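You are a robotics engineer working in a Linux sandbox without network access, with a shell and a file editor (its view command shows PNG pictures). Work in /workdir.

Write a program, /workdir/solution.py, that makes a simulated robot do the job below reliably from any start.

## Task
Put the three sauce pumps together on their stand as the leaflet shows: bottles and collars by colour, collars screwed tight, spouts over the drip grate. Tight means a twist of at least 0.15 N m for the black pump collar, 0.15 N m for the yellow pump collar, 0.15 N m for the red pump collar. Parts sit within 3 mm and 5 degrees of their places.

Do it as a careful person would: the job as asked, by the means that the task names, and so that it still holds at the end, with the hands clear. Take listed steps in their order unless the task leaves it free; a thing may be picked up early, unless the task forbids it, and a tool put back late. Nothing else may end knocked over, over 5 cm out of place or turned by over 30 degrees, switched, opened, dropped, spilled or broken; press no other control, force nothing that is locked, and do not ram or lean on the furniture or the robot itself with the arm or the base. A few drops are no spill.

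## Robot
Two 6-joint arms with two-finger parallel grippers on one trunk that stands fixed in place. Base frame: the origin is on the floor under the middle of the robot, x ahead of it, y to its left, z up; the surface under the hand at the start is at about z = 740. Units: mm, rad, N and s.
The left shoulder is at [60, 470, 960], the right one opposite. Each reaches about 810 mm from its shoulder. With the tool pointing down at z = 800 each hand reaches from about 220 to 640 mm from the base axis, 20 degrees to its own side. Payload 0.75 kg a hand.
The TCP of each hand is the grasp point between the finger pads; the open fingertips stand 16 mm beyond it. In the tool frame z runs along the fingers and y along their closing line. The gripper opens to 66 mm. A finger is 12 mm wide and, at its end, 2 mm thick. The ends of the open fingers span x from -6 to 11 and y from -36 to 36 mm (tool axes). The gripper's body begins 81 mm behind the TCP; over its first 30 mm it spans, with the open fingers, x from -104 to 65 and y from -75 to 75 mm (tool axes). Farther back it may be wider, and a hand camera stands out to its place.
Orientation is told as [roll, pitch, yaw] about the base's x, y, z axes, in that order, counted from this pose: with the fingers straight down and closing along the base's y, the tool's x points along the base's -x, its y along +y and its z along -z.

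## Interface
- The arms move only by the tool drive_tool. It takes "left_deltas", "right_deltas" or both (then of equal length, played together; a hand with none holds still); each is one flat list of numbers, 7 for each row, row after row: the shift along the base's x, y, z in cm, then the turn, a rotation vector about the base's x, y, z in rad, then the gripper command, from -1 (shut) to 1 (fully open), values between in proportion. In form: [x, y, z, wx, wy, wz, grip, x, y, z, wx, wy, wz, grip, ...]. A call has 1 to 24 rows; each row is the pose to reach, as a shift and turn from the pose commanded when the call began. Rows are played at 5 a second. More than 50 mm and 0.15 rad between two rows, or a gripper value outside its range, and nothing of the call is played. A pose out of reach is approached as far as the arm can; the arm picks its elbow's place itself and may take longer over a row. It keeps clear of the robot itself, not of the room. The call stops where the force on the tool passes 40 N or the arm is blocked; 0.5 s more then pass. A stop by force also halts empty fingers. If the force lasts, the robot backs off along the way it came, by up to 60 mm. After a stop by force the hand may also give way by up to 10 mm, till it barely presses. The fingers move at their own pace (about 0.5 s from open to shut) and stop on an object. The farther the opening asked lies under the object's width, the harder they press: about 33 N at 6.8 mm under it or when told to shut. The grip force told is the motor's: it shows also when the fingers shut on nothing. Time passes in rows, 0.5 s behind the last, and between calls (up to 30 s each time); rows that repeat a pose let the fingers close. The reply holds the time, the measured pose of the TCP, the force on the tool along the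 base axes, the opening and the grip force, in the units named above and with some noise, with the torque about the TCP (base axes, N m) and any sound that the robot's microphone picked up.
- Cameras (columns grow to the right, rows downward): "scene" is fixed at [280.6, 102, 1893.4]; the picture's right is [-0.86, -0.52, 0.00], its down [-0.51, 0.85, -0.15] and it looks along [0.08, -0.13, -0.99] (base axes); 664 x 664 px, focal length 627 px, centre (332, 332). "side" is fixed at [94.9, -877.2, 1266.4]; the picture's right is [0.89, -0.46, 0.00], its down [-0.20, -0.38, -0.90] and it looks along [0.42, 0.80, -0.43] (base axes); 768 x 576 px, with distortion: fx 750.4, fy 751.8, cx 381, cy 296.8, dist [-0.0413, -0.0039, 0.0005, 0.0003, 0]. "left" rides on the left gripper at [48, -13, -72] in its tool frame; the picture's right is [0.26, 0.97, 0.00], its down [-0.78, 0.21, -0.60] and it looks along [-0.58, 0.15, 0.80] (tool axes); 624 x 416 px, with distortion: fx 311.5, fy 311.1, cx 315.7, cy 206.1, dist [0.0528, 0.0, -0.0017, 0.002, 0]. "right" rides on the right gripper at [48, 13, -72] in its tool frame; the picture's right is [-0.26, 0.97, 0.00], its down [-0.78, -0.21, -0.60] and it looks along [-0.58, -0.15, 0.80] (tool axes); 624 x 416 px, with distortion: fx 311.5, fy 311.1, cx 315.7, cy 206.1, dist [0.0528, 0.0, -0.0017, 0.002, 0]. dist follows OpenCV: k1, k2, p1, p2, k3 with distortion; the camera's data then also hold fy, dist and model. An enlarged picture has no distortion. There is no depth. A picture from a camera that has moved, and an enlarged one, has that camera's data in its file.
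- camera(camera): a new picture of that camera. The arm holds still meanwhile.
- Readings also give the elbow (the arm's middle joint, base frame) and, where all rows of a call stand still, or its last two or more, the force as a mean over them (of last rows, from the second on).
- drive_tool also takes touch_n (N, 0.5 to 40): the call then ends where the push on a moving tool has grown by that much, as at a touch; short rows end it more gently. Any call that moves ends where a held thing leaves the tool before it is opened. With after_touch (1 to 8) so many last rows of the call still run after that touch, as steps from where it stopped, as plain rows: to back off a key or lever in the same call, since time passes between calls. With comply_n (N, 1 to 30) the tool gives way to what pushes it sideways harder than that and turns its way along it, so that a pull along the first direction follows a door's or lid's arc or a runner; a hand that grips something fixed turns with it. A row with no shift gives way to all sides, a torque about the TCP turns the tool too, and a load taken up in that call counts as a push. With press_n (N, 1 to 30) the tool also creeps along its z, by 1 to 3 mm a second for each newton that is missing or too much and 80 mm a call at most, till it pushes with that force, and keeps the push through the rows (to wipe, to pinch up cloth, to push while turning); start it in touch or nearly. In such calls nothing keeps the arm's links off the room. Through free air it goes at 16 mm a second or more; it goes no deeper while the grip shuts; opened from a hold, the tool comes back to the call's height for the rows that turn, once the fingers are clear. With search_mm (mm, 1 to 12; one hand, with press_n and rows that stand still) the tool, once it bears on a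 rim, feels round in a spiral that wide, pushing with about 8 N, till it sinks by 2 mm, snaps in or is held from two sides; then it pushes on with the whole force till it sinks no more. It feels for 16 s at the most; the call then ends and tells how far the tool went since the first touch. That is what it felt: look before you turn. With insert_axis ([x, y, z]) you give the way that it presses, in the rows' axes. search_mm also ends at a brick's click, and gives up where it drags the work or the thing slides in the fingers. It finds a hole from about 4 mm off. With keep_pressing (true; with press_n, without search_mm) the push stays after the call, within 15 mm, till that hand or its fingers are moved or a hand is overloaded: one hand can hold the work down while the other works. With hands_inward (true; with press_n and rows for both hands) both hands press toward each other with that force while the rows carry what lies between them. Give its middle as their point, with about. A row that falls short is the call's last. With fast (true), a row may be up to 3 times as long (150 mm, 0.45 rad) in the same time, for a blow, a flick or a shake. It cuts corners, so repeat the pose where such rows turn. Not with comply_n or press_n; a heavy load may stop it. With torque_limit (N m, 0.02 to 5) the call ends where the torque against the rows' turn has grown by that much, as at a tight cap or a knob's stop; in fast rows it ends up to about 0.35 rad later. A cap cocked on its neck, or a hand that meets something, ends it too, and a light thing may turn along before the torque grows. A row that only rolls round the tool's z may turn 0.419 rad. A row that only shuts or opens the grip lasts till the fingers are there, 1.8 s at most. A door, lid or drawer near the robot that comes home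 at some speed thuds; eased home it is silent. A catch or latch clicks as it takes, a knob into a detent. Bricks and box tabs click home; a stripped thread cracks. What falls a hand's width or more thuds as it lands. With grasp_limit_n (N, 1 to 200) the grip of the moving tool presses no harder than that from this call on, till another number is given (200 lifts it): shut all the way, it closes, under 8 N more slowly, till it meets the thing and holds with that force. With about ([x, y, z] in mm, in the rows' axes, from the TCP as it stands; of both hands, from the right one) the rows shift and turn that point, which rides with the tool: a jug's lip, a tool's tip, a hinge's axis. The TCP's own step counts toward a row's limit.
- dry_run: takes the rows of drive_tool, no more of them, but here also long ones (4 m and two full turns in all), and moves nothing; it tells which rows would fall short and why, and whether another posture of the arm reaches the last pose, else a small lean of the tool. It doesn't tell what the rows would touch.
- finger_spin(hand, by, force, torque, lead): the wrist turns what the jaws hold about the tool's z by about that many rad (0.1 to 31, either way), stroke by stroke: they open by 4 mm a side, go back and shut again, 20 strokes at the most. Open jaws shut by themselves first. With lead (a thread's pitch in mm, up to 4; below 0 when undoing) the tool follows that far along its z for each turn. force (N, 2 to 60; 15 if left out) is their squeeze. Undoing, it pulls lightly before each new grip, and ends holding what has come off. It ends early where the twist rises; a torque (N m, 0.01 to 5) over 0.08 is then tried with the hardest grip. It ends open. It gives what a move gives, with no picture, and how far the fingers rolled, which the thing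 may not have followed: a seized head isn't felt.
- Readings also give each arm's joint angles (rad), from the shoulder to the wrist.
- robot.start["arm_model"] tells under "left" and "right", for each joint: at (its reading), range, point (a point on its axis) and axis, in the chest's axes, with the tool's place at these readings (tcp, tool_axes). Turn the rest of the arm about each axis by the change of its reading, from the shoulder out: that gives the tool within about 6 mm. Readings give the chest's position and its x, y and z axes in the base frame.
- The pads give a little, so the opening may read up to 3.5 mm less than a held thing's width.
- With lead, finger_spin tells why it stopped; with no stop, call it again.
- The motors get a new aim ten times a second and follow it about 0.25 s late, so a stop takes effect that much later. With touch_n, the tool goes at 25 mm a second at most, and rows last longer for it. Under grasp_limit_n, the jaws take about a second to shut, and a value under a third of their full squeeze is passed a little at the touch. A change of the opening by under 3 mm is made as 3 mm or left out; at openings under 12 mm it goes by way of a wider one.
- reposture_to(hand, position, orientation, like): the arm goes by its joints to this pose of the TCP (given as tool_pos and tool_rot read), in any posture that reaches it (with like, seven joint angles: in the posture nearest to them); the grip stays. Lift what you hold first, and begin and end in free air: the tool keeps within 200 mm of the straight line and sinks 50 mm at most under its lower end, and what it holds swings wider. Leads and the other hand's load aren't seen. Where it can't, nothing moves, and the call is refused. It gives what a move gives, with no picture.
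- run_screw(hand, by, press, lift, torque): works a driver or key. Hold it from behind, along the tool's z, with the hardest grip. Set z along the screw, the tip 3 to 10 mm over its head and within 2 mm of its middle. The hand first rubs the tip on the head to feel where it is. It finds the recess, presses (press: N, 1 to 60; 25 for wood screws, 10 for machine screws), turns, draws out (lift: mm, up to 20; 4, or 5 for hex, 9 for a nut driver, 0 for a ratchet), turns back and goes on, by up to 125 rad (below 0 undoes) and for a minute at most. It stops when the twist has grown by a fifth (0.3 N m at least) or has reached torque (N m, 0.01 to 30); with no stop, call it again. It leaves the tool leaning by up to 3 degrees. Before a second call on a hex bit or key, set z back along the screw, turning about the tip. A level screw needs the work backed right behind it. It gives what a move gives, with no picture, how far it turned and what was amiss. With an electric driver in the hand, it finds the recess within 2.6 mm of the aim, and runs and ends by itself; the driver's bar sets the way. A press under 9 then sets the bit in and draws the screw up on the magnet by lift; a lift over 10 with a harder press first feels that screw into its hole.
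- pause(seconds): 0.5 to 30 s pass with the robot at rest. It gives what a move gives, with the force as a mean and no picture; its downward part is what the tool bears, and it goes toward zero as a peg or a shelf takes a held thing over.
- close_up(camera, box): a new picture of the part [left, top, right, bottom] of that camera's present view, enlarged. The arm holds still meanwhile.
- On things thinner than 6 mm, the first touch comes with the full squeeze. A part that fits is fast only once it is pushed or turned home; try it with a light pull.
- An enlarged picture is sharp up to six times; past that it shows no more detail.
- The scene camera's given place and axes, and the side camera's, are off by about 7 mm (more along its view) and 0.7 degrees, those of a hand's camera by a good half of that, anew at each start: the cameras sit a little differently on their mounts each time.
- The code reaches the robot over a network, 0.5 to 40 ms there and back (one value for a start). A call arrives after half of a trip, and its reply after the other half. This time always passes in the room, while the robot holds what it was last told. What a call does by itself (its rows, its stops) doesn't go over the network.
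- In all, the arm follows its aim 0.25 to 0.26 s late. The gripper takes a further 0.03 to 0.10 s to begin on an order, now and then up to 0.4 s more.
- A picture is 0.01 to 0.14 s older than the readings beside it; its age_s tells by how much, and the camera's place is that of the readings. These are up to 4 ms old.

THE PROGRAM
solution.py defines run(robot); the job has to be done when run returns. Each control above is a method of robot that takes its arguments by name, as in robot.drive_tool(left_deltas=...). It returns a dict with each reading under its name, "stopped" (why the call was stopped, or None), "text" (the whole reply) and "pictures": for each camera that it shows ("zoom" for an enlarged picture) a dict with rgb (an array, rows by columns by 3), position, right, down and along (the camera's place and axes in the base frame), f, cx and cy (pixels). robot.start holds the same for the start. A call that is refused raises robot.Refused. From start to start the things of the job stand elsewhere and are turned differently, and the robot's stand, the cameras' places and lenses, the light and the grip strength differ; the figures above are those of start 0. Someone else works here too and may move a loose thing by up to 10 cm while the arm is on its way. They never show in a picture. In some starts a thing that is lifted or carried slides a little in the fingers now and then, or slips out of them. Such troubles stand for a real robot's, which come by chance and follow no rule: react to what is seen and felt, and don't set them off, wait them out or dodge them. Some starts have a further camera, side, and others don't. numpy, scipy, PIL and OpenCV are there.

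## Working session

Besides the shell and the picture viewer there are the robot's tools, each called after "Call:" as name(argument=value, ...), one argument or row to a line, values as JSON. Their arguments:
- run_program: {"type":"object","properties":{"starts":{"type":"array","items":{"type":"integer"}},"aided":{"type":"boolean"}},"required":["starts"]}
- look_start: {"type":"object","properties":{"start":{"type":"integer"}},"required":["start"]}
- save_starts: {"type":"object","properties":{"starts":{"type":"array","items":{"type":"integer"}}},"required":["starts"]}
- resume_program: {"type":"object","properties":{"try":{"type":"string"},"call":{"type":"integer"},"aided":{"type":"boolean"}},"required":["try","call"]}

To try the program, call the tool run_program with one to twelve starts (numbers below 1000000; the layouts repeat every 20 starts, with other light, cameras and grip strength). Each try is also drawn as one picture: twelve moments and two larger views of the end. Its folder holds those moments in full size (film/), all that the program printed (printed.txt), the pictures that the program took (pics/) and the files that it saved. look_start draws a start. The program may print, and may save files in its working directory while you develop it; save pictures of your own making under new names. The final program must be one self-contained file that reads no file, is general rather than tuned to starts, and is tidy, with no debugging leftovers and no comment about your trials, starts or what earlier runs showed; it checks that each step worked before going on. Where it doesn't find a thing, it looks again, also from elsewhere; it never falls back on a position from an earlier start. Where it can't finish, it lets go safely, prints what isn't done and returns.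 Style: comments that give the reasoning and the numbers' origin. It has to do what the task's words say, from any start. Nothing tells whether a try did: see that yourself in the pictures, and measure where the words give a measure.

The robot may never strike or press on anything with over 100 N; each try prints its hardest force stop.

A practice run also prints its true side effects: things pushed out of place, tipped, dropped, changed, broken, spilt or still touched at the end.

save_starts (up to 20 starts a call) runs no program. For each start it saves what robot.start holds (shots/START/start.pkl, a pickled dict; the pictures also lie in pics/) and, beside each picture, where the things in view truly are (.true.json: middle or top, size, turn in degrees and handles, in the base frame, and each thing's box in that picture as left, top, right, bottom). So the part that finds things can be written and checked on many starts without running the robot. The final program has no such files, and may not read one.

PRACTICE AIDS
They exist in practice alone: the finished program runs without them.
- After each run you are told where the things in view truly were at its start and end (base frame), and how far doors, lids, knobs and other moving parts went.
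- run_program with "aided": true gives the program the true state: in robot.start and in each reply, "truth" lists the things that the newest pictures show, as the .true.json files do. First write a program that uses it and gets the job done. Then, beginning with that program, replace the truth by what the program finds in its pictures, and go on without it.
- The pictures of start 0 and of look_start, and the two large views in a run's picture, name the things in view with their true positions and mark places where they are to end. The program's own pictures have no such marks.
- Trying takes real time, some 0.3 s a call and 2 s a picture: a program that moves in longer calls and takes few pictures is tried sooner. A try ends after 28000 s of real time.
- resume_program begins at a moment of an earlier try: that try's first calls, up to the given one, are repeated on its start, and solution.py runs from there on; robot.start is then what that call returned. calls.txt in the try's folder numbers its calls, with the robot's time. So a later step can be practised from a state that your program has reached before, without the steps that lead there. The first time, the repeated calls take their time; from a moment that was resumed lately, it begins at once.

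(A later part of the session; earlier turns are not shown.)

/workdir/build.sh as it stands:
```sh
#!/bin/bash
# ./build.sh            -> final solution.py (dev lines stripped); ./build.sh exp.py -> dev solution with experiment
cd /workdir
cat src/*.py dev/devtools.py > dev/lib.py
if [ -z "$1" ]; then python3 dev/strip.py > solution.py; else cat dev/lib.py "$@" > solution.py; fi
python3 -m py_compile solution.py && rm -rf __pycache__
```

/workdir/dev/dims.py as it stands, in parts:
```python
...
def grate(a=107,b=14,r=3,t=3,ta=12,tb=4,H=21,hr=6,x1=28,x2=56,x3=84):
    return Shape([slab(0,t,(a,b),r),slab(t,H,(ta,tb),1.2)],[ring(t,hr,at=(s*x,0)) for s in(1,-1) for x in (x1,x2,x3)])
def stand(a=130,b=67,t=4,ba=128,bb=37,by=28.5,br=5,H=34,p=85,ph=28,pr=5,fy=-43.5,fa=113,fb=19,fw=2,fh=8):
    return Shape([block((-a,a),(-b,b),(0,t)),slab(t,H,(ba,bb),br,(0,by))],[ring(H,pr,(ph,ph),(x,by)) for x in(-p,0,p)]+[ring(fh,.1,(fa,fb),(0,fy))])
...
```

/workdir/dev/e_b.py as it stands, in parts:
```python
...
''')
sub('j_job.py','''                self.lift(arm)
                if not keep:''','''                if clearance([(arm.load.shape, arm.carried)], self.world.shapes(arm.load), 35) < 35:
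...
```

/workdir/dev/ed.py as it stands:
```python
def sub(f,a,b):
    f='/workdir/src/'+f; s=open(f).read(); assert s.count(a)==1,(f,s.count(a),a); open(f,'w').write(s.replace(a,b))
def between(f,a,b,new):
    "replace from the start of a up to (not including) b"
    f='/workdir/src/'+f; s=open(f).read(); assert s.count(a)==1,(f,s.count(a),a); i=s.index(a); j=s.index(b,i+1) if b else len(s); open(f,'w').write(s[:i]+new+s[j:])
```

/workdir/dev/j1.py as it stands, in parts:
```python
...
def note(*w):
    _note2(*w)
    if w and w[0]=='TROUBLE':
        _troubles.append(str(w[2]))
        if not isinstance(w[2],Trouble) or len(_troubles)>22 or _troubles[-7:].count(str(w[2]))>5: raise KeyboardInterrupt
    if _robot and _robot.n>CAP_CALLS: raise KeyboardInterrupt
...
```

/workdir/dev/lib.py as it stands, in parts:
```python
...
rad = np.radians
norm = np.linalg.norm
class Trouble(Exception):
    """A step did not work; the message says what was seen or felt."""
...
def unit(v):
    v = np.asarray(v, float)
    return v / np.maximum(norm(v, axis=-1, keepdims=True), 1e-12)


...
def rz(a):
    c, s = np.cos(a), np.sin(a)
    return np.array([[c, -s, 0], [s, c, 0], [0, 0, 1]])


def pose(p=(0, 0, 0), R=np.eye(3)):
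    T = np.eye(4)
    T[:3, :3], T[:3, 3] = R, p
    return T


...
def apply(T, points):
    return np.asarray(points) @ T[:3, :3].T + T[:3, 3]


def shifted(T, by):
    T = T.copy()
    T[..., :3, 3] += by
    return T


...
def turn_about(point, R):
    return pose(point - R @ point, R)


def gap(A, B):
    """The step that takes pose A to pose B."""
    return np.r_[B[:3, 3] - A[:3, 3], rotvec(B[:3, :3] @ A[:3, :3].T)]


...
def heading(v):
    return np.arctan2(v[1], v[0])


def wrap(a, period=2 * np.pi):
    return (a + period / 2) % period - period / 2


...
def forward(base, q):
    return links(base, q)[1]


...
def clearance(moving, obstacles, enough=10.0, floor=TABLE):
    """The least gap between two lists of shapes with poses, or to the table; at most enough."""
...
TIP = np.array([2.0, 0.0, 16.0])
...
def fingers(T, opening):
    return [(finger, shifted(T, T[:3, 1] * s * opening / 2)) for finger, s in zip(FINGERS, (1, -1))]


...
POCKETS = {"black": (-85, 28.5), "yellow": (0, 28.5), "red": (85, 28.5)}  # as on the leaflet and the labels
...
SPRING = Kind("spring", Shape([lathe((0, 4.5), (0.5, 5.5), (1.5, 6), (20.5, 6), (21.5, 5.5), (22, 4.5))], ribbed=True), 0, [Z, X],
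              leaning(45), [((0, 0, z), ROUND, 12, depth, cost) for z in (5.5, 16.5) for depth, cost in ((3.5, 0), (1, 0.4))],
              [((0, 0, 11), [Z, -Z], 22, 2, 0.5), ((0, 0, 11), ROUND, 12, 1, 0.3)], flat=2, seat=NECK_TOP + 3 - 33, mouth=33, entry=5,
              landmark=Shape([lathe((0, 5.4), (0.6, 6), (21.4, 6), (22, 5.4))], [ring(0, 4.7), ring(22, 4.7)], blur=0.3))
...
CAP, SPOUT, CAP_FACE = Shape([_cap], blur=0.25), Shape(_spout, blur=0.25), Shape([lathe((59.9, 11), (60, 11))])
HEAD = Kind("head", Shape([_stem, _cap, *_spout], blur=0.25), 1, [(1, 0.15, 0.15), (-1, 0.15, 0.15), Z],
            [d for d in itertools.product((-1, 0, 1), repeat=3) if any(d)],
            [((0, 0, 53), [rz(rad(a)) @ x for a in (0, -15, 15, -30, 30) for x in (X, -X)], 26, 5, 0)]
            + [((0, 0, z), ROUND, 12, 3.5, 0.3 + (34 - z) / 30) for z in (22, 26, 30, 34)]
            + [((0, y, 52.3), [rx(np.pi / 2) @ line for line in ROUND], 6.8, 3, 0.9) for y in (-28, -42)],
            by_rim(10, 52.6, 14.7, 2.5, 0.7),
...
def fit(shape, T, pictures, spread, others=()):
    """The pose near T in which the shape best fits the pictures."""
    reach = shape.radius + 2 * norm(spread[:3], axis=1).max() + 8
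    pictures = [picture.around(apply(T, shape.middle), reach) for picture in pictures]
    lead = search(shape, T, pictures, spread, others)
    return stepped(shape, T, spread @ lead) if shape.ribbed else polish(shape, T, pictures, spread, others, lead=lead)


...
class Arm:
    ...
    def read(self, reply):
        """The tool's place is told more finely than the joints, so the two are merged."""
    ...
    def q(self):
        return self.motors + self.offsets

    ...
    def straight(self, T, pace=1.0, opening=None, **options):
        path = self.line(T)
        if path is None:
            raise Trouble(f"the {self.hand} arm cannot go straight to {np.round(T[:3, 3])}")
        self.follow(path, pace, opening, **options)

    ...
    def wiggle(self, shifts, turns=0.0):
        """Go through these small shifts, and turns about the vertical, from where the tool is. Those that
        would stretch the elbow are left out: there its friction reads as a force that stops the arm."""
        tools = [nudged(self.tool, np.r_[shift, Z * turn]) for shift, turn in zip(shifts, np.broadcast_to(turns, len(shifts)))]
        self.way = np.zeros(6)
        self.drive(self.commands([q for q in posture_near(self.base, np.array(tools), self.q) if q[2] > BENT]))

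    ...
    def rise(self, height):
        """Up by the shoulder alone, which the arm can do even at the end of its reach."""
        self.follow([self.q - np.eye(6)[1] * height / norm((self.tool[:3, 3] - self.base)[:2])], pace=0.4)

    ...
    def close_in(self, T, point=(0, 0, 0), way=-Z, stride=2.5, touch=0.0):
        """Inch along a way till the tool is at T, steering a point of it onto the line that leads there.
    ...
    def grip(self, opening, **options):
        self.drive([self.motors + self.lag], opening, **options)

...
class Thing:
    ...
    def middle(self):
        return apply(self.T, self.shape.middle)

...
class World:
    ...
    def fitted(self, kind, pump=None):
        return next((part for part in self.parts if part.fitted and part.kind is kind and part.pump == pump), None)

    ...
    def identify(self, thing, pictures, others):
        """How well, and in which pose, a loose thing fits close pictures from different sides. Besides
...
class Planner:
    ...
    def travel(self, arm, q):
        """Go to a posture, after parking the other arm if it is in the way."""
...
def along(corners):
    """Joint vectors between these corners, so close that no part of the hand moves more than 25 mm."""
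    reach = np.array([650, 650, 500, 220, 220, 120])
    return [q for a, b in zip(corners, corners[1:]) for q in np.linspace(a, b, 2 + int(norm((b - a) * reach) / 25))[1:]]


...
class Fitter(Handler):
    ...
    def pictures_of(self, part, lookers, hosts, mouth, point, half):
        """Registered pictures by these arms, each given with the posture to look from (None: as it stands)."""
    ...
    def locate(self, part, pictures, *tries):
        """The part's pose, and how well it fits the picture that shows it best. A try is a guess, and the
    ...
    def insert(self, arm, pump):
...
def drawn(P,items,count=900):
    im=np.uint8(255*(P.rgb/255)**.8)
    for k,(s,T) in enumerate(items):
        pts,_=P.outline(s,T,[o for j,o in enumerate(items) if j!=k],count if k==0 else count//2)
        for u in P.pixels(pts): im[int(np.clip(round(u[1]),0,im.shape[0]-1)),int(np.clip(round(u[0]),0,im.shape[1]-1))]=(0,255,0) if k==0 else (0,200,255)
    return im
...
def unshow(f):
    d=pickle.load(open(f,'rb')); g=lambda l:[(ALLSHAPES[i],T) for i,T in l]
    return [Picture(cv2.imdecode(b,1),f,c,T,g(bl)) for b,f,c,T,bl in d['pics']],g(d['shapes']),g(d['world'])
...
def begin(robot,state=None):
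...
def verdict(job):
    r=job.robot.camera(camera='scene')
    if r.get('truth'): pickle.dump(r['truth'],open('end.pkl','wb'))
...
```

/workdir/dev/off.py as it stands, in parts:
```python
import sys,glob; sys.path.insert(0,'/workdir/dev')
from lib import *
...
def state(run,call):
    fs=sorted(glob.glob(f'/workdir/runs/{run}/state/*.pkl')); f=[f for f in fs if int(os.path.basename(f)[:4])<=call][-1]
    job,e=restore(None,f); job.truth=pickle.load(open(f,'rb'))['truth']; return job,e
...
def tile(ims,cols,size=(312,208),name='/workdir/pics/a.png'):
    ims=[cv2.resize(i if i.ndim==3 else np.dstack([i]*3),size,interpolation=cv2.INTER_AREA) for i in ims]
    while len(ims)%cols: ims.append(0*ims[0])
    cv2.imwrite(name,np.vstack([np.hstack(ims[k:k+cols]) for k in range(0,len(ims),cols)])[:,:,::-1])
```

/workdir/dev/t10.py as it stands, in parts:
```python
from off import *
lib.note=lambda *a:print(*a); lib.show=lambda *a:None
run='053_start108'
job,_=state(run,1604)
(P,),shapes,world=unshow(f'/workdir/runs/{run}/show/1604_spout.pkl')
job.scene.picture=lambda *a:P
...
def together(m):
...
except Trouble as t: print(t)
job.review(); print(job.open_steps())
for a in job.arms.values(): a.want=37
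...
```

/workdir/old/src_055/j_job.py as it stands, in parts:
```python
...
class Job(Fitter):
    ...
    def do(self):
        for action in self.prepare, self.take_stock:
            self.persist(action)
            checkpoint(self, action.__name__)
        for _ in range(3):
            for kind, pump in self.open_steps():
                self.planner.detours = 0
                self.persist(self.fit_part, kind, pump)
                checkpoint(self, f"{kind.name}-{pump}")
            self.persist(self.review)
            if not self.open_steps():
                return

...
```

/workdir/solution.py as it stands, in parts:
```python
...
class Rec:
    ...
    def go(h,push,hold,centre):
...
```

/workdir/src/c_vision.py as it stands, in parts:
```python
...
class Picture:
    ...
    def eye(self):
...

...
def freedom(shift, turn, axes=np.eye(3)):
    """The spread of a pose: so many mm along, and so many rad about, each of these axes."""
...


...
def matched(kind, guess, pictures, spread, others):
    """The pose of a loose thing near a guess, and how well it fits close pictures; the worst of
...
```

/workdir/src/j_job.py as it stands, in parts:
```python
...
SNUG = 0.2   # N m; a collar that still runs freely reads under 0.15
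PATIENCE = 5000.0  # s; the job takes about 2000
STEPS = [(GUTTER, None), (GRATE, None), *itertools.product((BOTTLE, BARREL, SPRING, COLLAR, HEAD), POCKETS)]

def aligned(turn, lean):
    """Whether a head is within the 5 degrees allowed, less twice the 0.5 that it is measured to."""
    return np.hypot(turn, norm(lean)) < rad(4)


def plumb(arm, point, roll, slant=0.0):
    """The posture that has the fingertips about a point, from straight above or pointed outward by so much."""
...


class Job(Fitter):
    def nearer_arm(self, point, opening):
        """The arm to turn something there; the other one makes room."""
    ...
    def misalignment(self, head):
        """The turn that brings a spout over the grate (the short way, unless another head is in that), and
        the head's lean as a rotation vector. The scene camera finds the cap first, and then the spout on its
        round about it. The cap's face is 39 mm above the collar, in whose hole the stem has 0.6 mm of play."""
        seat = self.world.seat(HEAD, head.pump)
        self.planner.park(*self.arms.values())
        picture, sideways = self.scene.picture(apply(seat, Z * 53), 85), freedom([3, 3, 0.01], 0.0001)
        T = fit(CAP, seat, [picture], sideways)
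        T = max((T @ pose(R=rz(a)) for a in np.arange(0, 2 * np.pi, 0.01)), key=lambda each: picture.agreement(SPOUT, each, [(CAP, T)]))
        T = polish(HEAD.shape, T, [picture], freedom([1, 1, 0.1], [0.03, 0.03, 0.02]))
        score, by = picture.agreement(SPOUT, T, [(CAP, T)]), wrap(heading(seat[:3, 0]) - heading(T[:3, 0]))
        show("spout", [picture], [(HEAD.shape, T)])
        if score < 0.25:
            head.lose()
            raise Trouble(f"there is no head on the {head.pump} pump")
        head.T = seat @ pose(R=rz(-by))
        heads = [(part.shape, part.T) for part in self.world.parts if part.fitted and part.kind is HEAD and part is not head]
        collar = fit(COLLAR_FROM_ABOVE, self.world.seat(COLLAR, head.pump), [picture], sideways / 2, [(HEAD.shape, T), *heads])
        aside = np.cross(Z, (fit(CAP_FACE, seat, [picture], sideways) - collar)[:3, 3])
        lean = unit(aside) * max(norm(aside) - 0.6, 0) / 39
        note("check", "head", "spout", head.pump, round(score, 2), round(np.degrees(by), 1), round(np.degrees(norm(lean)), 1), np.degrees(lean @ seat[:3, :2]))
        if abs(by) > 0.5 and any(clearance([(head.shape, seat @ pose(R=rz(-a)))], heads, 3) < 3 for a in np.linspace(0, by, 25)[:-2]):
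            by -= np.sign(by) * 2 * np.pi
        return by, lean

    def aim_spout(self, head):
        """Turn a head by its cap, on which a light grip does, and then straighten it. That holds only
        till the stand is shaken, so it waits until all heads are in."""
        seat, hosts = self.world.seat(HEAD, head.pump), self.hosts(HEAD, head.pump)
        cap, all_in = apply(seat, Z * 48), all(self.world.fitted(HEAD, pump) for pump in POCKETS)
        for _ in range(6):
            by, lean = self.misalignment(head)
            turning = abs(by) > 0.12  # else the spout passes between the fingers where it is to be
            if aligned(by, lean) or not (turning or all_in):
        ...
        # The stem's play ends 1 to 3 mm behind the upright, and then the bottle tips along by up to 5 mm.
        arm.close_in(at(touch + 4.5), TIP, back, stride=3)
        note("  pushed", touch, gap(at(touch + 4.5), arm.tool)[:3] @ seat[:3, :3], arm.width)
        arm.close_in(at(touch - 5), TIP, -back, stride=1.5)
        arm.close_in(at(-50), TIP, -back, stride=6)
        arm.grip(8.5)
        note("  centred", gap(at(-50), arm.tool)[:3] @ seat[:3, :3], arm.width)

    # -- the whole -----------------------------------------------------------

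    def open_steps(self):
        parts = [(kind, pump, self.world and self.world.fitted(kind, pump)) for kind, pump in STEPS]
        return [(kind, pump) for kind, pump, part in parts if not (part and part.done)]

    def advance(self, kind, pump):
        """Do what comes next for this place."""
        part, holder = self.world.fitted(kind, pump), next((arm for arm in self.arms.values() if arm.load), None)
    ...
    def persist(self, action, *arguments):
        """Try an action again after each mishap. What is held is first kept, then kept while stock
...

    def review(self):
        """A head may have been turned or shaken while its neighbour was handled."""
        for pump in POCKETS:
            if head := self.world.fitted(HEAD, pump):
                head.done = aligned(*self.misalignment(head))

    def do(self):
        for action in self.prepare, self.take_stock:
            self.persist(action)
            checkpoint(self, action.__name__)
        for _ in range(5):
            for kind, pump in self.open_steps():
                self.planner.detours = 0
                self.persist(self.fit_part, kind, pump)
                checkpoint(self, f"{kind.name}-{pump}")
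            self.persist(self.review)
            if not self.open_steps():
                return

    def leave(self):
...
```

```bash
cd /workdir; grep -v "register\|locate\|resync" runs/061_start150/log.txt | sed 's/TRUE.*//; s/ c[0-9]*\]/]/' | tr -s ' ' | cut -c1-130
```

```text
[1380 t1959] check head spout black 0.57 0.7 6.8 [6.59 1.57] 
[1381 t1965] T [-121.5 24. 178.1] 50.2 [(-1, 6, 7.0), (0, 6, 7.0), (1, 3, 8.0)] [0, 0, 0, 0]
[1382 t1966] T [-85.5 27.3 168.6] 50.2 [(-1, 6, 7.0), (0, 6, 7.0), (1, 3, 8.0)] [0, 0, 0, 0]
[1383 t1966] cap 0.57 [-2.49] 0.0 False
[1384 t1968] T [-83.7 -0.6 165.8] 20.5 [(-1, 6, 7.0), (0, 6, 7.0), (1, 3, 8.0)] [0, 0, 0, 0]
[1385 t1968] T [-85.4 -0.9 162.1] 20.5 [(-1, 6, 7.0), (0, 6, 7.0), (1, 3, 8.0)] [0, 0, 0, 0]
[1386 t1969] T [-85.4 -0.3 159.2] 20.5 [(-1, 6, 7.0), (0, 6, 7.0), (1, 3, 8.0)] [0, 0, 0, 0]
[1387 t1970] T [-84.6 0. 153.2] 20.5 [(-1, 6, 7.0), (0, 6, 7.0), (1, 3, 8.0)] [0, 0, 0, 0]
[1388 t1971] T [-84.5 -0.4 148.6] 20.5 [(-1, 6, 7.0), (0, 6, 7.0), (1, 3, 8.0)] [0, 0, 0, 0]
[1389 t1971] T [-84.5 -0.5 143.8] 20.5 [(-1, 6, 7.0), (0, 6, 7.0), (1, 3, 8.0)] [0, 0, 0, 0]
[1390 t1972] T [-84.7 -0.3 142.3] 20.5 [(-1, 6, 7.0), (0, 6, 7.0), (1, 3, 8.0)] [0, 0, 0, 0]
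[1391 t1973] T [-85.9 -0.9 140.7] 14.2 [(-1, 6, 7.0), (0, 6, 7.0), (1, 3, 8.0)] [0, 0, 0, 0]
[1391 t1973] PUSH 3
[1392 t1974] T [-85.5 1.6 141.1] 14.2 [(-1, 6, 7.0), (0, 6, 7.0), (1, 3, 8.0)] [0, 0, 0, 0]
[1393 t1976] T [-84.5 2.3 142. ] 14.2 [(-1, 2, 9.0), (0, 6, 7.0), (1, 3, 8.0)] [0, 0, 0, 0]
[1394 t1977] T [-84.5 2.3 143. ] 26.4 [(-1, 2, 9.0), (0, 6, 7.0), (1, 3, 8.0)] [0, 0, 0, 0]
[1395 t1978] T [-83.6 4.9 170.3] 26.4 [(-1, 2, 9.0), (0, 6, 7.0), (1, 3, 8.0)] [0, 0, 0, 0]
[1396 t1984] T [-397.8 -571.3 315.8] 26.4 [(-1, 2, 9.0), (0, 6, 7.0), (1, 3, 8.0)] [0, 0, 0]
[1397 t1984] T [-388.7 -579.3 315.8] 26.4 [(-1, 2, 9.0), (0, 6, 7.0), (1, 3, 8.0)] [0, 0, 0]
[1398 t1984] check head spout yellow 0.56 2.6 6.0 [5.96 0.05] 
[1399 t1990] T [-108.6 28.9 196.2] 50.2 [(-1, 2, 9.0), (0, 6, 7.0), (1, 3, 8.0)] [0, 0, 0, 0]
[1400 t1992] T [ 0.1 25.9 167.8] 50.2 [(-1, 2, 9.0), (0, 6, 7.0), (1, 3, 8.0)] [0, 0, 0, 0]
[1401 t1992] cap 0.73 [0.21] 0.04 False
[1402 t1994] T [ 0.6 0.3 168.1] 20.5 [(-1, 3, 9.0), (0, 5, 7.0), (1, 3, 8.0)] [0, 0, 0, 0]
[1403 t1995] T [ 0.9 -0.4 164.3] 20.5 [(-1, 3, 9.0), (0, 5, 7.0), (1, 3, 8.0)] [0, 0, 0, 0]
[1404 t1996] T [ -0.4 0.5 160.4] 20.5 [(-1, 3, 9.0), (0, 5, 7.0), (1, 3, 8.0)] [0, 0, 0, 0]
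[1405 t1996] T [ -0.6 0.7 155.3] 20.5 [(-1, 3, 9.0), (0, 5, 7.0), (1, 3, 8.0)] [0, 0, 0, 0]
[1406 t1997] T [ -0.1 -0.4 150.3] 20.5 [(-1, 3, 9.0), (0, 5, 7.0), (1, 3, 8.0)] [0, 0, 0, 0]
[1407 t1998] T [ -0.4 -1.1 143.9] 20.5 [(-1, 3, 9.0), (0, 5, 7.0), (1, 3, 8.0)] [0, 0, 0, 0]
[1408 t1998] T [ -0.6 -1.9 142.3] 14.2 [(-1, 3, 9.0), (0, 5, 7.0), (1, 3, 8.0)] [0, 0, 0, 0]
[1408 t1998] PUSH 3
[1409 t1999] T [ 0.4 2. 143.8] 14.2 [(-1, 3, 9.0), (0, 5, 7.0), (1, 3, 8.0)] [0, 0, 0, 0]
[1410 t2001] T [ -0.5 2.7 145.5] 14.2 [(-1, 4, 8.0), (0, 1, 10.0), (1, 3, 8.0)] [0, 0, 0, 0]
[1411 t2002] T [ -0.1 1.4 145.7] 26.4 [(-1, 4, 8.0), (0, 1, 10.0), (1, 3, 8.0)] [0, 0, 0, 0]
[1412 t2004] T [ 1.7 4.9 176.7] 26.4 [(-1, 4, 8.0), (0, 1, 10.0), (1, 3, 8.0)] [0, 0, 0, 0]
[1413 t2009] T [-437.1 -523.4 313.3] 26.4 [(-1, 4, 8.0), (0, 1, 10.0), (1, 3, 8.0)] [0, 0, 0]
[1414 t2010] T [-388.6 -579.2 314.2] 26.4 [(-1, 4, 8.0), (0, 1, 10.0), (1, 3, 8.0)] [0, 0, 0]
[1415 t2010] check head spout red 0.54 -0.1 3.5 [3.4 0.9] 
[1416 t2016] T [118.1 126.8 194.8] 50.2 [(-1, 4, 8.0), (0, 1, 10.0), (1, 3, 8.0)] [0, 0, 0]
[1417 t2018] T [ 84.6 25.8 169. ] 50.2 [(-1, 4, 8.0), (0, 1, 10.0), (1, 3, 8.0)] [0, 0, 0, 0]
[1418 t2018] cap 0.73 [1.89] 0.0 False
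[1419 t2019] T [ 85.4 -0.4 169.1] 20.1 [(-1, 4, 8.0), (0, 1, 10.0), (1, 3, 8.0)] [0, 0, 0, 0]
[1420 t2020] T [ 84.6 -1.3 167.4] 20.1 [(-1, 4, 8.0), (0, 1, 10.0), (1, 3, 8.0)] [0, 0, 0, 0]
[1421 t2021] T [ 84.7 -1.1 162.7] 20.1 [(-1, 4, 8.0), (0, 1, 10.0), (1, 3, 8.0)] [0, 0, 0, 0]
[1422 t2022] T [ 84.6 -1. 157.4] 20.1 [(-1, 4, 8.0), (0, 1, 10.0), (1, 3, 8.0)] [0, 0, 0, 0]
[1423 t2022] T [ 84.8 -0.7 152. ] 20.1 [(-1, 4, 8.0), (0, 1, 10.0), (1, 3, 8.0)] [0, 0, 0, 0]
[1424 t2023] T [ 85. 0.2 146.6] 20.1 [(-1, 4, 8.0), (0, 1, 10.0), (1, 3, 8.0)] [0, 0, 0, 0]
[1425 t2024] T [ 85.2 0.1 145.4] 14.2 [(-1, 4, 8.0), (0, 1, 10.0), (1, 3, 8.0)] [0, 0, 0, 0]
[1425 t2024] PUSH -2
[1426 t2025] T [ 85.3 1.4 145.7] 14.2 [(-1, 4, 8.0), (0, 1, 10.0), (1, 3, 8.0)] [0, 0, 0, 0]
[1427 t2026] T [ 84.8 6.9 147.9] 14.2 [(-1, 4, 8.0), (0, 1, 10.0), (1, 3, 8.0)] [0, 0, 0, 0]
[1428 t2029] T [ 84.1 7.2 149.4] 14.2 [(-1, 6, 7.0), (0, 2, 9.0), (1, 3, 9.0)] [0, 0, 0, 0]
[1429 t2032] T [ 83.7 7.8 150.6] 14.2 [(-1, 6, 7.0), (0, 3, 8.0), (1, 3, 9.0)] [0, 0, 0, 0]
[1430 t2035] T [ 83.4 7.7 151.8] 14.2 [(-1, 6, 7.0), (0, 5, 8.0), (1, 3, 9.0)] [0, 0, 0, 0]
[1431 t2038] T [ 83. 8. 152.6] 14.2 [(-1, 6, 7.0), (0, 5, 7.0), (1, 3, 8.0)] [0, 0, 0, 0]
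[1432 t2039] T [ 84.1 2.4 146.8] 14.2 [(-1, 6, 7.0), (0, 5, 7.0), (1, 3, 8.0)] [0, 0, 0, 0]
[1433 t2040] T [ 84.2 1.5 146.3] 26.1 [(-1, 6, 7.0), (0, 5, 7.0), (1, 3, 8.0)] [0, 0, 0, 0]
[1434 t2041] T [ 81.5 1.1 175.2] 26.1 [(-1, 6, 7.0), (0, 5, 7.0), (1, 3, 8.0)] [0, 0, 0, 0]
[1435 t2046] T [711. 295.1 311.5] 26.1 [(-1, 6, 7.0), (0, 5, 7.0), (1, 3, 8.0)] [0, 0, 0]
[1436 t2048] T [771.3 199.9 312.2] 26.1 [(-1, 6, 7.0), (0, 5, 7.0), (1, 3, 8.0)] [0, 0, 0]
[1437 t2048] check head spout black 0.57 -1.9 6.6 [6.4 1.65] 
[1438 t2049] T [-385.5 -579.8 314.5] 26.4 [(-1, 6, 7.0), (0, 5, 7.0), (1, 3, 8.0)] [0, 0, 0]
[1439 t2054] T [-122.2 24.4 177.4] 50.2 [(-1, 6, 7.0), (0, 5, 7.0), (1, 3, 8.0)] [0, 0, 0, 0]
[1440 t2055] T [-85. 27.2 168.7] 50.2 [(-1, 6, 7.0), (0, 5, 7.0), (1, 3, 8.0)] [0, 0, 0, 0]
[1441 t2055] cap 0.56 [-2.6] 0.0 False
[1442 t2057] T [-84.9 -0.4 166.4] 20.5 [(-1, 6, 7.0), (0, 5, 7.0), (1, 3, 8.0)] [0, 0, 0, 0]
[1443 t2058] T [-84. -0.2 163.1] 20.5 [(-1, 6, 7.0), (0, 5, 7.0), (1, 3, 8.0)] [0, 0, 0, 0]
[1444 t2059] T [-84.8 -0.7 158.7] 20.5 [(-1, 6, 7.0), (0, 5, 7.0), (1, 3, 8.0)] [0, 0, 0, 0]
[1445 t2060] T [-84.4 -0.5 153.6] 20.5 [(-1, 6, 7.0), (0, 5, 7.0), (1, 3, 8.0)] [0, 0, 0, 0]
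[1446 t2060] T [-85. -0.2 149.2] 20.5 [(-1, 6, 7.0), (0, 5, 7.0), (1, 3, 8.0)] [0, 0, 0, 0]
[1447 t2061] T [-85.2 0. 144.1] 20.5 [(-1, 6, 7.0), (0, 5, 7.0), (1, 3, 8.0)] [0, 0, 0, 0]
[1448 t2062] T [-85.4 -1. 141.1] 20.5 [(-1, 6, 7.0), (0, 5, 7.0), (1, 3, 8.0)] [0, 0, 0, 0]
[1449 t2063] T [-86. -1.7 139.5] 14.2 [(-1, 6, 7.0), (0, 5, 7.0), (1, 3, 8.0)] [0, 0, 0, 0]
[1449 t2063] PUSH 1
[1450 t2063] T [-84.9 0.7 140.8] 14.2 [(-1, 6, 7.0), (0, 5, 7.0), (1, 3, 8.0)] [0, 0, 0, 0]
[1451 t2066] T [-85.7 1.9 142.9] 14.2 [(-1, 2, 9.0), (0, 5, 7.0), (1, 3, 8.0)] [0, 0, 0, 0]
[1452 t2066] T [-85.6 1.8 142.9] 26.4 [(-1, 2, 9.0), (0, 5, 7.0), (1, 3, 8.0)] [0, 0, 0, 0]
[1453 t2068] T [-84.8 5. 170.3] 26.4 [(-1, 2, 9.0), (0, 5, 7.0), (1, 3, 8.0)] [0, 0, 0, 0]
[1454 t2073] T [-398.3 -571.2 314.9] 26.4 [(-1, 2, 9.0), (0, 5, 7.0), (1, 3, 8.0)] [0, 0, 0]
[1455 t2074] T [-388.8 -579.9 314.6] 26.4 [(-1, 2, 9.0), (0, 5, 7.0), (1, 3, 8.0)] [0, 0, 0]
[1456 t2074] check head spout yellow 0.55 2.1 5.9 [ 5.86 -0.3 ] 
[1457 t2080] T [-109. 27.5 195.3] 50.2 [(-1, 2, 9.0), (0, 5, 7.0), (1, 3, 8.0)] [0, 0, 0, 0]
[1458 t2081] T [ -0.4 26. 168.1] 50.2 [(-1, 2, 9.0), (0, 5, 7.0), (1, 3, 8.0)] [0, 0, 0, 0]
[1459 t2081] cap 0.71 [-0.17] 0.04 False
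[1460 t2083] T [ 0.5 -0.1 168.6] 20.5 [(-1, 2, 9.0), (0, 5, 7.0), (1, 3, 8.0)] [0, 0, 0, 0]
[1461 t2084] T [ 0.3 -0.1 165.6] 20.5 [(-1, 2, 9.0), (0, 5, 7.0), (1, 3, 8.0)] [0, 0, 0, 0]
[1462 t2085] T [ 0.4 0.2 161.8] 20.5 [(-1, 2, 9.0), (0, 5, 7.0), (1, 3, 8.0)] [0, 0, 0, 0]
[1463 t2086] T [ 0.2 -0.2 156.4] 20.5 [(-1, 2, 9.0), (0, 5, 7.0), (1, 3, 8.0)] [0, 0, 0, 0]
[1464 t2086] T [ 0.4 0.5 152. ] 20.5 [(-1, 2, 9.0), (0, 5, 7.0), (1, 3, 8.0)] [0, 0, 0, 0]
[1465 t2087] T [ -0. -0.3 146.4] 20.5 [(-1, 2, 9.0), (0, 5, 7.0), (1, 3, 8.0)] [0, 0, 0, 0]
[1466 t2088] T [ -0.5 0.1 144.8] 20.5 [(-1, 2, 9.0), (0, 5, 7.0), (1, 3, 8.0)] [0, 0, 0, 0]
[1467 t2089] T [ -1.5 -0.2 142.6] 14.2 [(-1, 2, 9.0), (0, 5, 7.0), (1, 3, 8.0)] [0, 0, 0, 0]
[1467 t2089] PUSH 1
[1468 t2090] T [ 0.3 1.1 143.6] 14.2 [(-1, 2, 9.0), (0, 5, 7.0), (1, 3, 8.0)] [0, 0, 0, 0]
[1469 t2092] T [ 1.2 1.5 145.7] 14.2 [(-1, 3, 9.0), (0, 4, 8.0), (1, 3, 8.0)] [0, 0, 0, 0]
[1470 t2093] T [ 2. 1.3 146. ] 26.4 [(-1, 3, 8.0), (0, 4, 8.0), (1, 3, 8.0)] [0, 0, 0, 0]
[1471 t2094] T [ 2.8 3.9 174.4] 26.4 [(-1, 3, 8.0), (0, 4, 8.0), (1, 3, 8.0)] [0, 0, 0, 0]
[1472 t2099] T [-438.5 -524.1 314.1] 26.4 [(-1, 3, 8.0), (0, 4, 8.0), (1, 3, 8.0)] [0, 0, 0]
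[1473 t2101] T [-388.5 -581.1 314.1] 26.4 [(-1, 3, 8.0), (0, 4, 8.0), (1, 3, 8.0)] [0, 0, 0]
[1474 t2101] check head spout black 0.57 -2.7 3.4 [3.22 1.18] 
[1475 t2101] check head spout yellow 0.53 1.5 4.2 [4.15 0.11] 
[1476 t2101] check head spout red 0.55 -0.2 3.4 [ 3.38 -0.15] 
```

```bash
cd /workdir; cat > dev/e_c.py <<'EOF'
import sys; sys.path.insert(0,'/workdir/dev')
from ed import *
s=open('/workdir/src/j_job.py').read()
a=s.index('    def aim_spout(self, head):'); b=s.index('    # -- the whole ---')
s=s[:a]+'''    def hover(self, head, line, by=0.0, out=0.0):
        """Bring a hand over a head, closing along this line and with room to roll by so much. It slants where the
        arm would else be stretched, at the cap or so far out along the spout. Tells the arm, and the seat as it sees it."""
        seat, hosts = self.world.seat(HEAD, head.pump), self.hosts(HEAD, head.pump)
        cap = apply(seat, Z * 48)
        arm = self.nearer_arm(cap, 50)
        slant = np.clip((max(norm((apply(seat, -Y * y) - arm.base)[:2]) for y in (0, out)) - 550) / 200, 0, 0.35)
        roll = by / 2 + wrap(heading(forward(0, plumb(arm, cap, 0, slant))[:3, 1]) - heading(line) - by / 2, np.pi)
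        self.planner.travel(arm, plumb(arm, cap + Z * 22, roll, slant))
        T, score = self.locate(head, self.pictures_of(head, [(arm, None)], hosts, seat[:3, 3], cap, 70), (head.T, [1.2, 1.2, 3], 1.5))
        note("  cap", round(score, 2), (T - seat)[2, 3:], round(slant, 2))
        seat = shifted(seat, Z * (T - seat)[2, 3] * (score > 0.25))
        return arm, seat, forward(arm.base, plumb(arm, apply(seat, Z * 48), roll, slant))

    def aim_spout(self, head):
        """Turn a head by its cap, on which a light grip does, till the spout is about over the grate."""
        for _ in range(6):
            by = np.clip(self.misalignment(head)[0], -2.5, 2.5)
            if abs(by) < AIMED:
                head.done = True
                return
            arm, seat, tool = self.hover(head, head.T[:3, 0], by)
            arm.close_in(tool, stride=3)
            arm.grip(0, grasp_limit_n=6)
            if 23 < arm.width < 28:
                arm.roll(arm.q[5] - by)
                head.T = turn_about(seat[:3, 3], rz(by)) @ head.T
            arm.grip(50, grasp_limit_n=200)
            arm.rise(25)
        raise Trouble(f"the spout of the {head.pump} pump does not turn over the grate")

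    def straighten(self, head, turn):
        """The spout's weight makes a head lean by 3 to 6 degrees in its play, and one that is gripped falls
        back when it is let go. So the fingers straddle the spout, centre it if need be, and push the cap back
        till the stem's foot has slid to the front of the barrel; friction keeps it there. The push is brief,
        because the other heads sink forward by half a degree a second while any pump is handled."""
        arm, seat, tool = self.hover(head, self.world.stand.T[:3, 0], out=50)

        def at(y, z=45):
            return pose(apply(seat, [0, y, z]) - tool[:3, :3] @ TIP, tool[:3, :3])

        touch = next(y for y in np.arange(-35, 0, 0.5) if clearance(fingers(at(y), 14), [(CAP, seat)], 1) <= 0)
        centring = abs(turn) > 0.045  # the spout is 6.8 mm thick, so a gap of 8.5 mm at 50 mm centres it to 0.03 rad
        arm.straight(at(-50 if centring else touch - 9, 68), pace=0.4)
        arm.close_in(at(-50 if centring else touch - 9), TIP, stride=5)
        for opening in (14, 8.5, 14) if centring else (14,):
            arm.grip(opening)
        arm.close_in(at(touch - 9), TIP, seat[:3, 1], stride=6)
        # The stem's play ends 1 to 3 mm behind the upright, and from there the bottle would tip along.
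        arm.wiggle([(at(touch + y) - arm.tool)[:3, 3] for y in (-7, -7, -3, 1.5, 3.5, 3.5, 1.5, -0.5, -5, -7)])
        note("  pushed", touch, centring, gap(at(touch - 7), arm.tool)[:3] @ seat[:3, :3], arm.width)
        arm.grip(50)
        arm.rise(25)

    def true_up(self):
        """Once all heads are in, put the worst one right, and again, since handling one disturbs the others."""
        heads = [part for part in self.world.parts if part.fitted and part.kind is HEAD]
        for tries_left in range(6, -1, -1):
            faults = {head: self.misalignment(head) for head in heads}
            for head in heads:
                head.done = np.hypot(*faults[head]) < ALIGNED
            worst = max(heads, key=lambda head: np.hypot(*faults[head]), default=None)
            if not worst or worst.done or not tries_left:
                return
            if abs(faults[worst][0]) < AIMED:
                self.straighten(worst, faults[worst][0])
            else:
                self.aim_spout(worst)

'''+s[b:]
open('/workdir/src/j_job.py','w').write(s)
sub('j_job.py','''def aligned(turn, lean):
    """Whether a head is within the 5 degrees allowed, less twice the 0.5 that it is measured to."""
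    return np.hypot(turn, norm(lean)) < rad(4)


''','')
sub('j_job.py','''PATIENCE = ''','''ALIGNED = rad(4.5)  # a head's turn and lean together: the 5 degrees allowed, less the 0.5 that they are measured to
AIMED = 0.12        # rad; a spout that is off by less passes between fingers that are 14 mm apart
PATIENCE = ''')
sub('j_job.py','''        the head's lean as a rotation vector. The''','''        the head's lean. The''')
sub('j_job.py','''        aside = np.cross(Z, (fit(CAP_FACE, seat, [picture], sideways) - collar)[:3, 3])
        lean = unit(aside) * max(norm(aside) - 0.6, 0) / 39
        note("check", "head", "spout", head.pump, round(score, 2), round(np.degrees(by), 1), round(np.degrees(norm(lean)), 1), np.degrees(lean @ seat[:3, :2]))
''','''        lean = max(norm((fit(CAP_FACE, seat, [picture], sideways) - collar)[:2, 3]) - 0.6, 0) / 39
        note("check", "head", "spout", head.pump, round(score, 2), round(np.degrees(by), 1), round(np.degrees(lean), 1))
''')
sub('j_job.py','''    def review(self):
        """A head may have been turned or shaken while its neighbour was handled."""
        for pump in POCKETS:
            if head := self.world.fitted(HEAD, pump):
                head.done = aligned(*self.misalignment(head))

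''','')
sub('j_job.py','self.persist(self.review)','self.persist(self.true_up)')
sub('j_job.py','''        for _ in range(5):
            for kind, pump in self.open_steps():''','''        for _ in range(3):
            for kind, pump in self.open_steps():''')
sub('j_job.py','Tells the arm, and the seat as it sees it.','Tells the arm, the seat as it sees it,\n        and the tool\'s pose about the cap.')
EOF
python3 dev/e_c.py; cat dev/j1.py; cat > dev/j2.py <<'EOF'
import glob
def run(robot):
    run_,call=open('/workdir/dev/resume.txt').read().split()[:2]
    f=sorted(glob.glob(f'/workdir/runs/{run_}/state/{int(call):04d}_*.pkl'))[0]
    job,e=begin(robot,f); A=job.arms
    job.persist(job.true_up)
    job.leave(); note('END',[(k.name,p) for k,p in job.open_steps()]); verdict(job)
EOF
./build.sh dev/j2.py; cd dev; sed -i 's/job.review()/job.true_up()/' t10.py; timeout 100 python3 t10.py 2>&1 | grep -v "turn \|collar" | cut -c1-150 | tail -22
cat > t12.py <<'EOF'
from off import *
import time
lib.note=lambda *a:print(*[np.round(x,2) if isinstance(x,np.ndarray) else x for x in a])
job,_=state('058_start143',690); w=job.world
pics,shapes,world=unshow(f'/workdir/runs/058_start143/show/0690_look.pkl')
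s=min((p for p in w.parts if p.kind is SPRING and p.T is not None),key=lambda p:norm(p.middle-[430,-344,755]))
for T in [T for sh,T in world if sh is SPRING.shape and norm(T[:2,3]-[394,-307])<30]:
    s.T=T; s.guesses=[T]; print('scene',s.middle.round(),T[:3,2].round(2))
    t=time.time(); sc,T=w.identify(s,pics,w.shapes(s)); print(sc,apply(T,SPRING.shape.middle).round(),T[:3,2].round(2),time.time()-t)
    tile([drawn(P,[(SPRING.landmark,T)]) for P in pics],2,(624,416))
EOF
python3 t12.py
```

```text
_note2=note; _troubles=[]; CAP_CALLS=2400
def note(*w):
    _note2(*w)
    if w and w[0]=='TROUBLE':
        _troubles.append(str(w[2]))
        if not isinstance(w[2],Trouble) or len(_troubles)>22 or _troubles[-7:].count(str(w[2]))>5: raise KeyboardInterrupt
    if _robot and _robot.n>CAP_CALLS: raise KeyboardInterrupt
def run(robot):
    global CAP_CALLS
    job,_=begin(robot)
    try: job.do()
    except (Trouble,KeyboardInterrupt) as t: _note2('GIVEUP',t)
    CAP_CALLS=1e9
    job.leave(); note('END',[(k.name,p) for k,p in job.open_steps()]); verdict(job)
  cap 0.5 [0.] 0.03
  pushed -20.0 False [-5.79 -4.06 16.57] 14
check head spout red 0.64 1.3 6.0
check head spout yellow 0.59 -0.5 6.1
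check head spout black 0.62 -0.6 5.3
  cap 0.5 [0.] 0.03
  pushed -20.0 False [-5.79 -4.06 16.57] 14
check head spout red 0.64 1.3 6.0
check head spout yellow 0.59 -0.5 6.1
check head spout black 0.62 -0.6 5.3
  cap 0.5 [0.] 0.03
  pushed -20.0 False [-5.79 -4.06 16.57] 14
check head spout red 0.64 1.3 6.0
check head spout yellow 0.59 -0.5 6.1
check head spout black 0.62 -0.6 5.3
  cap 0.5 [0.] 0.03
  pushed -20.0 False [-5.79 -4.06 16.57] 14
check head spout red 0.64 1.3 6.0
check head spout yellow 0.59 -0.5 6.1
check head spout black 0.62 -0.6 5.3
[(<lib.Kind object at 0x7ffada966e00>, 'black'), (<lib.Kind object at 0x7ffada966e00>, 'yellow'), (<lib.Kind object at 0x7ffada966e00>, 'red')]
True 20.300544151070564
scene [ 394. -304.  754.] [ 0.11 -0.99 -0.03]
  identify [0.44 0.43 0.43 0.42 0.42 0.41 0.41 0.41]
0.4380286357917268 [ 391. -308.  751.] [-0.14  0.99 -0.  ] 4.014868259429932
```

View /workdir/pics/a.png

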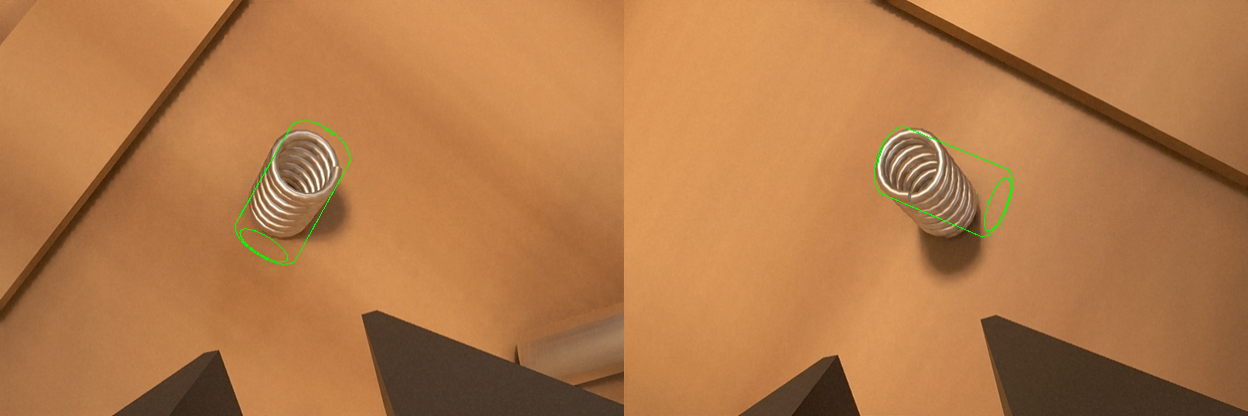

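```bash
cd /workdir/dev; grep -n "def matched" -A32 ../src/c_vision.py; grep -n "def striped" -A22 ../src/c_vision.py; grep -n "def agreement" -A22 ../src/c_vision.py; cat > t14.py <<'EOF'
from off import *
import time
pics,shapes,world=unshow(f'/workdir/runs/058_start143/show/0690_look.pkl')
flat = freedom([3.5, 3.5, 1.5], [0.003, 0.003, .3])
res=[]
for z in 745,750,755,760,765:
  for dx in -5,0,5:
    for dy in -5,0,5:
        sc,T=matched(SPRING,pose([392+dx,-307+dy,z-11]),pics,flat,[])
        res.append((round(sc,2),z,dx,dy,apply(T,SPRING.shape.middle).round(1).tolist(),T))
res.sort(key=lambda r:-r[0])
for r in res[:14]: print(r[:5])
print([(P.eye.round()) for P in pics])
tile([drawn(P,[(SPRING.landmark,res[0][-1])]) for P in pics],2,(624,416))
EOF
nohup python3 t14.py > t14.out 2>&1 &
```

```text
321:def matched(kind, guess, pictures, spread, others):
322-    """The pose of a loose thing near a guess, and how well it fits close pictures; the worst of
323-    them counts most. A coil is found by its stripes, and then exactly by its edges."""
324-    shapes, T = [kind.shape] * kind.shape.ribbed + [kind.landmark], guess
325-    for k, shape in enumerate(shapes):
326-        T = fit(shape, T, pictures, spread * 0.4**k, others)
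327-    scores = [np.mean([picture.evidence(shape, T, others) for shape in shapes]) for picture in pictures]
328-    return (np.mean(scores) + min(scores)) / 2, T
329-
330-
331-def from_above(pictures, low, high, scale):
332-    """What pictures from one eye show of a rectangle of the table, as one picture looking
333-    straight down, in which a flat thing has the same size everywhere."""
334-    eye, size = pictures[0].eye, np.int_(np.subtract(high, low)[::-1] * scale)
335-    view = Picture(np.zeros((size[1], size[0], 3), np.uint8), scale * (eye[2] - TABLE), scale * (high - eye[:2])[::-1],
336-                   pose(eye, frame(-Z, -Y)), pictures[0].blockers)
337-    for picture in pictures:
338-        corners = np.float32([[0, 0], [1, 0], [1, 1], [0, 1]]) * picture.size * 0.2 + picture.size * 0.4
339-        H = cv2.getPerspectiveTransform(np.float32(corners), np.float32(view.pixels(eye + picture.rays(corners))))
340-        shrink = picture.scale(np.r_[np.add(low, high) / 2, TABLE]) / scale
341-        source = cv2.GaussianBlur(picture.rgb, (0, 0), 0.4 * shrink) if shrink > 1.5 else picture.rgb
342-        covered = cv2.warpPerspective(np.ones(source.shape[:2], np.uint8), H, size, flags=cv2.INTER_NEAREST) > 0
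343-        view.rgb[covered] = cv2.warpPerspective(source, H, size, flags=cv2.INTER_CUBIC, borderMode=cv2.BORDER_REPLICATE)[covered]
344-    colours = view.rgb[::5, ::5].reshape(-1, 3)
345-    view.white = np.median(colours[colours[:, 2] >= np.percentile(colours[colours[:, 0] > 0, 2], 65)], 0) + 4.0
346-    return view
347-
348-
349-def resting(kind, up, at, step, all_round=False):
350-    """The kind's poses on the table with its middle at a place, turned in steps of this angle
351-    (all round, or until they look the same again)."""
352-    R = frame(up, Y if abs(unit(up)[1]) < 0.9 else X).T
353-    middle = np.r_[at, TABLE - ((kind.shape.corners - kind.shape.middle) @ R[2]).min()]
127:    def striped(self, point):
128-        """From 0 to 1, where there are stripes as fine as a coil's at that distance: closing them
129-        over and opening them up, both by the coil's pitch of 3 mm, give different pictures."""
130-        pitch = int(3 * self.scale(point)) | 1
131-        if pitch not in self.stripes:
132-            level = cv2.GaussianBlur(np.log(self.rgb.astype(np.float32) + 25), (0, 0), max(pitch / 20, 0.6))
133-            disc = cv2.getStructuringElement(cv2.MORPH_ELLIPSE, (pitch, pitch))
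134-            depth = (cv2.morphologyEx(level, cv2.MORPH_CLOSE, disc) - cv2.morphologyEx(level, cv2.MORPH_OPEN, disc)).mean(2)
135-            grain = np.median(depth[::3, ::3])
136-            self.stripes[pitch] = cv2.GaussianBlur(np.clip((depth - 1.5 * grain) / (0.06 + grain), 0, 1), (0, 0), pitch / 5)
137-        return self.stripes[pitch]
138-
139-    def at(self, layer, points):
140-        u, v = np.moveaxis(np.clip(self.pixels(points) + 0.5, 0, self.size - 1).astype(int), -1, 0)
141-        return layer[v, u]
142-
143-    def visible(self, shape, T, others, count):
144-        """Those of so many edge points (base frame) that show, and the edges' normals in the picture."""
145-        points, along = shape.outline(apply(inverse(T), self.eye), count)
146-        points, along = apply(T, points), along @ T[:3, :3].T
147-        seen = self.inside(self.pixels(points), 3)
148-        seen[seen] = ~hidden(points[seen], self.eye, [*self.blockers, *others])
149-        points, along = points[seen], along[seen]
163:    def agreement(self, shape, T, others=()):
164-        """The share of the visible outline that lies on edges, beyond what would by chance;
165-        for a coil, how much more striped it is within than around."""
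166-        points, normals = self.outline(shape, T, others, 300)
167-        middle = apply(T, shape.middle)
168-        if len(points) < 50:
169-            return 0.0
170-        if shape.ribbed:
171-            return self.at(self.striped(middle), middle + (points - middle) * PROBES[0, :, None, None]).mean(1) @ PROBES[1]
172-        scale = self.scale(middle)
173-        aside = np.array([0, -3.5, -2, 2, 3.5])[:, None, None] * max(scale, 2)
174-        at = np.clip(self.pixels(points) + aside * normals + 0.5, 0, self.size - 1).astype(int)
175-        near = self.nearest[direction_bins(normals), at[..., 1], at[..., 0]] / 4
176-        on = np.exp(-0.5 * (near / np.hypot(1.1, 0.3 * scale)) ** 2).mean(1)
177-        return on[0] - 0.6 * on[1:].mean()
178-
179-    def evidence(self, shape, T, others=()):
180-        """The agreement, weighted so that of two poses the one that explains more edges wins."""
181-        length = len(self.visible(shape, T, others, 300)[0]) / 300 * shape.showing(apply(inverse(T), self.eye))[-1]
182-        return self.agreement(shape, T, others) * min(length / shape.radius / (5 if shape.ribbed else 9), 1.5) ** 0.4
183-
184-    def offsets(self, pixels, normals, reach):
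185-        """How far along each normal the most telling edge within reach lies, and how clear it is."""
```

Call:
resume_program(
  try="058_start150",
  call=1379,
  aided=true,
)

```text
start 150: the program ran to its end; ended at 2017 s after 44 calls; force stops 0; side effects: none; picture: runs/062_start150/film.png
truly, at the start (base frame, mm): sauce stand middle [437.0, 41.0, 757.0], turned -125.0 degrees; black sauce bottle middle [597.0, 331.0, 799.0], turned 86.0 degrees; pump barrel middle [607.0, -383.0, 757.0], turned 180.0 degrees; pump spring middle [437.0, -298.0, 759.0], turned -129.0 degrees; pump head middle [466.0, -178.0, 777.0], turned -89.0 degrees; yellow sauce bottle middle [619.0, 212.0, 799.0], turned 134.0 degrees; pump barrel middle [596.0, -261.0, 757.0], turned 175.0 degrees; pump spring middle [349.0, -324.0, 759.0], turned -84.0 degrees; pump head middle [449.0, -231.0, 755.0], turned -141.0 degrees; red sauce bottle middle [545.0, 448.0, 799.0], turned 103.0 degrees; pump barrel middle [649.0, -214.0, 753.0], turned 135.0 degrees; pump spring middle [300.0, -324.0, 751.0], turned -9.0 degrees; pump head middle [464.0, -421.0, 751.0], turned -39.0 degrees; drip gutter middle [422.0, 407.0, 756.0], turned -89.0 degrees; drip grate middle [343.0, 340.0, 758.0], turned -90.0 degrees; black pump collar middle [430.0, 243.0, 760.0], turned 20.0 degrees
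truly, at the end (base frame, mm): sauce stand middle [385.0, 49.0, 757.0], turned -125.0 degrees; black sauce bottle middle [457.0, 102.0, 797.0], turned 55.0 degrees; pump head middle [431.0, 118.0, 869.0], turned -122.0 degrees; yellow sauce bottle middle [408.0, 32.0, 797.0], turned 145.0 degrees; pump head middle [384.0, 50.0, 870.0], turned -126.0 degrees; red sauce bottle middle [360.0, -38.0, 797.0], turned 55.0 degrees; pump head middle [335.0, -21.0, 868.0], turned -124.0 degrees; drip gutter middle [349.0, 72.0, 754.0], turned -125.0 degrees; drip grate middle [348.0, 72.0, 767.0], turned -125.0 degrees; black pump collar middle [457.0, 102.0, 849.0], turned -9.0 degrees; yellow pump collar middle [408.0, 32.0, 849.0], turned -138.0 degrees; red pump collar middle [360.0, -38.0, 849.0], turned 11.0 degrees; green sauce lid middle [400.0, -755.0, 752.0], turned -90.0 degrees
```

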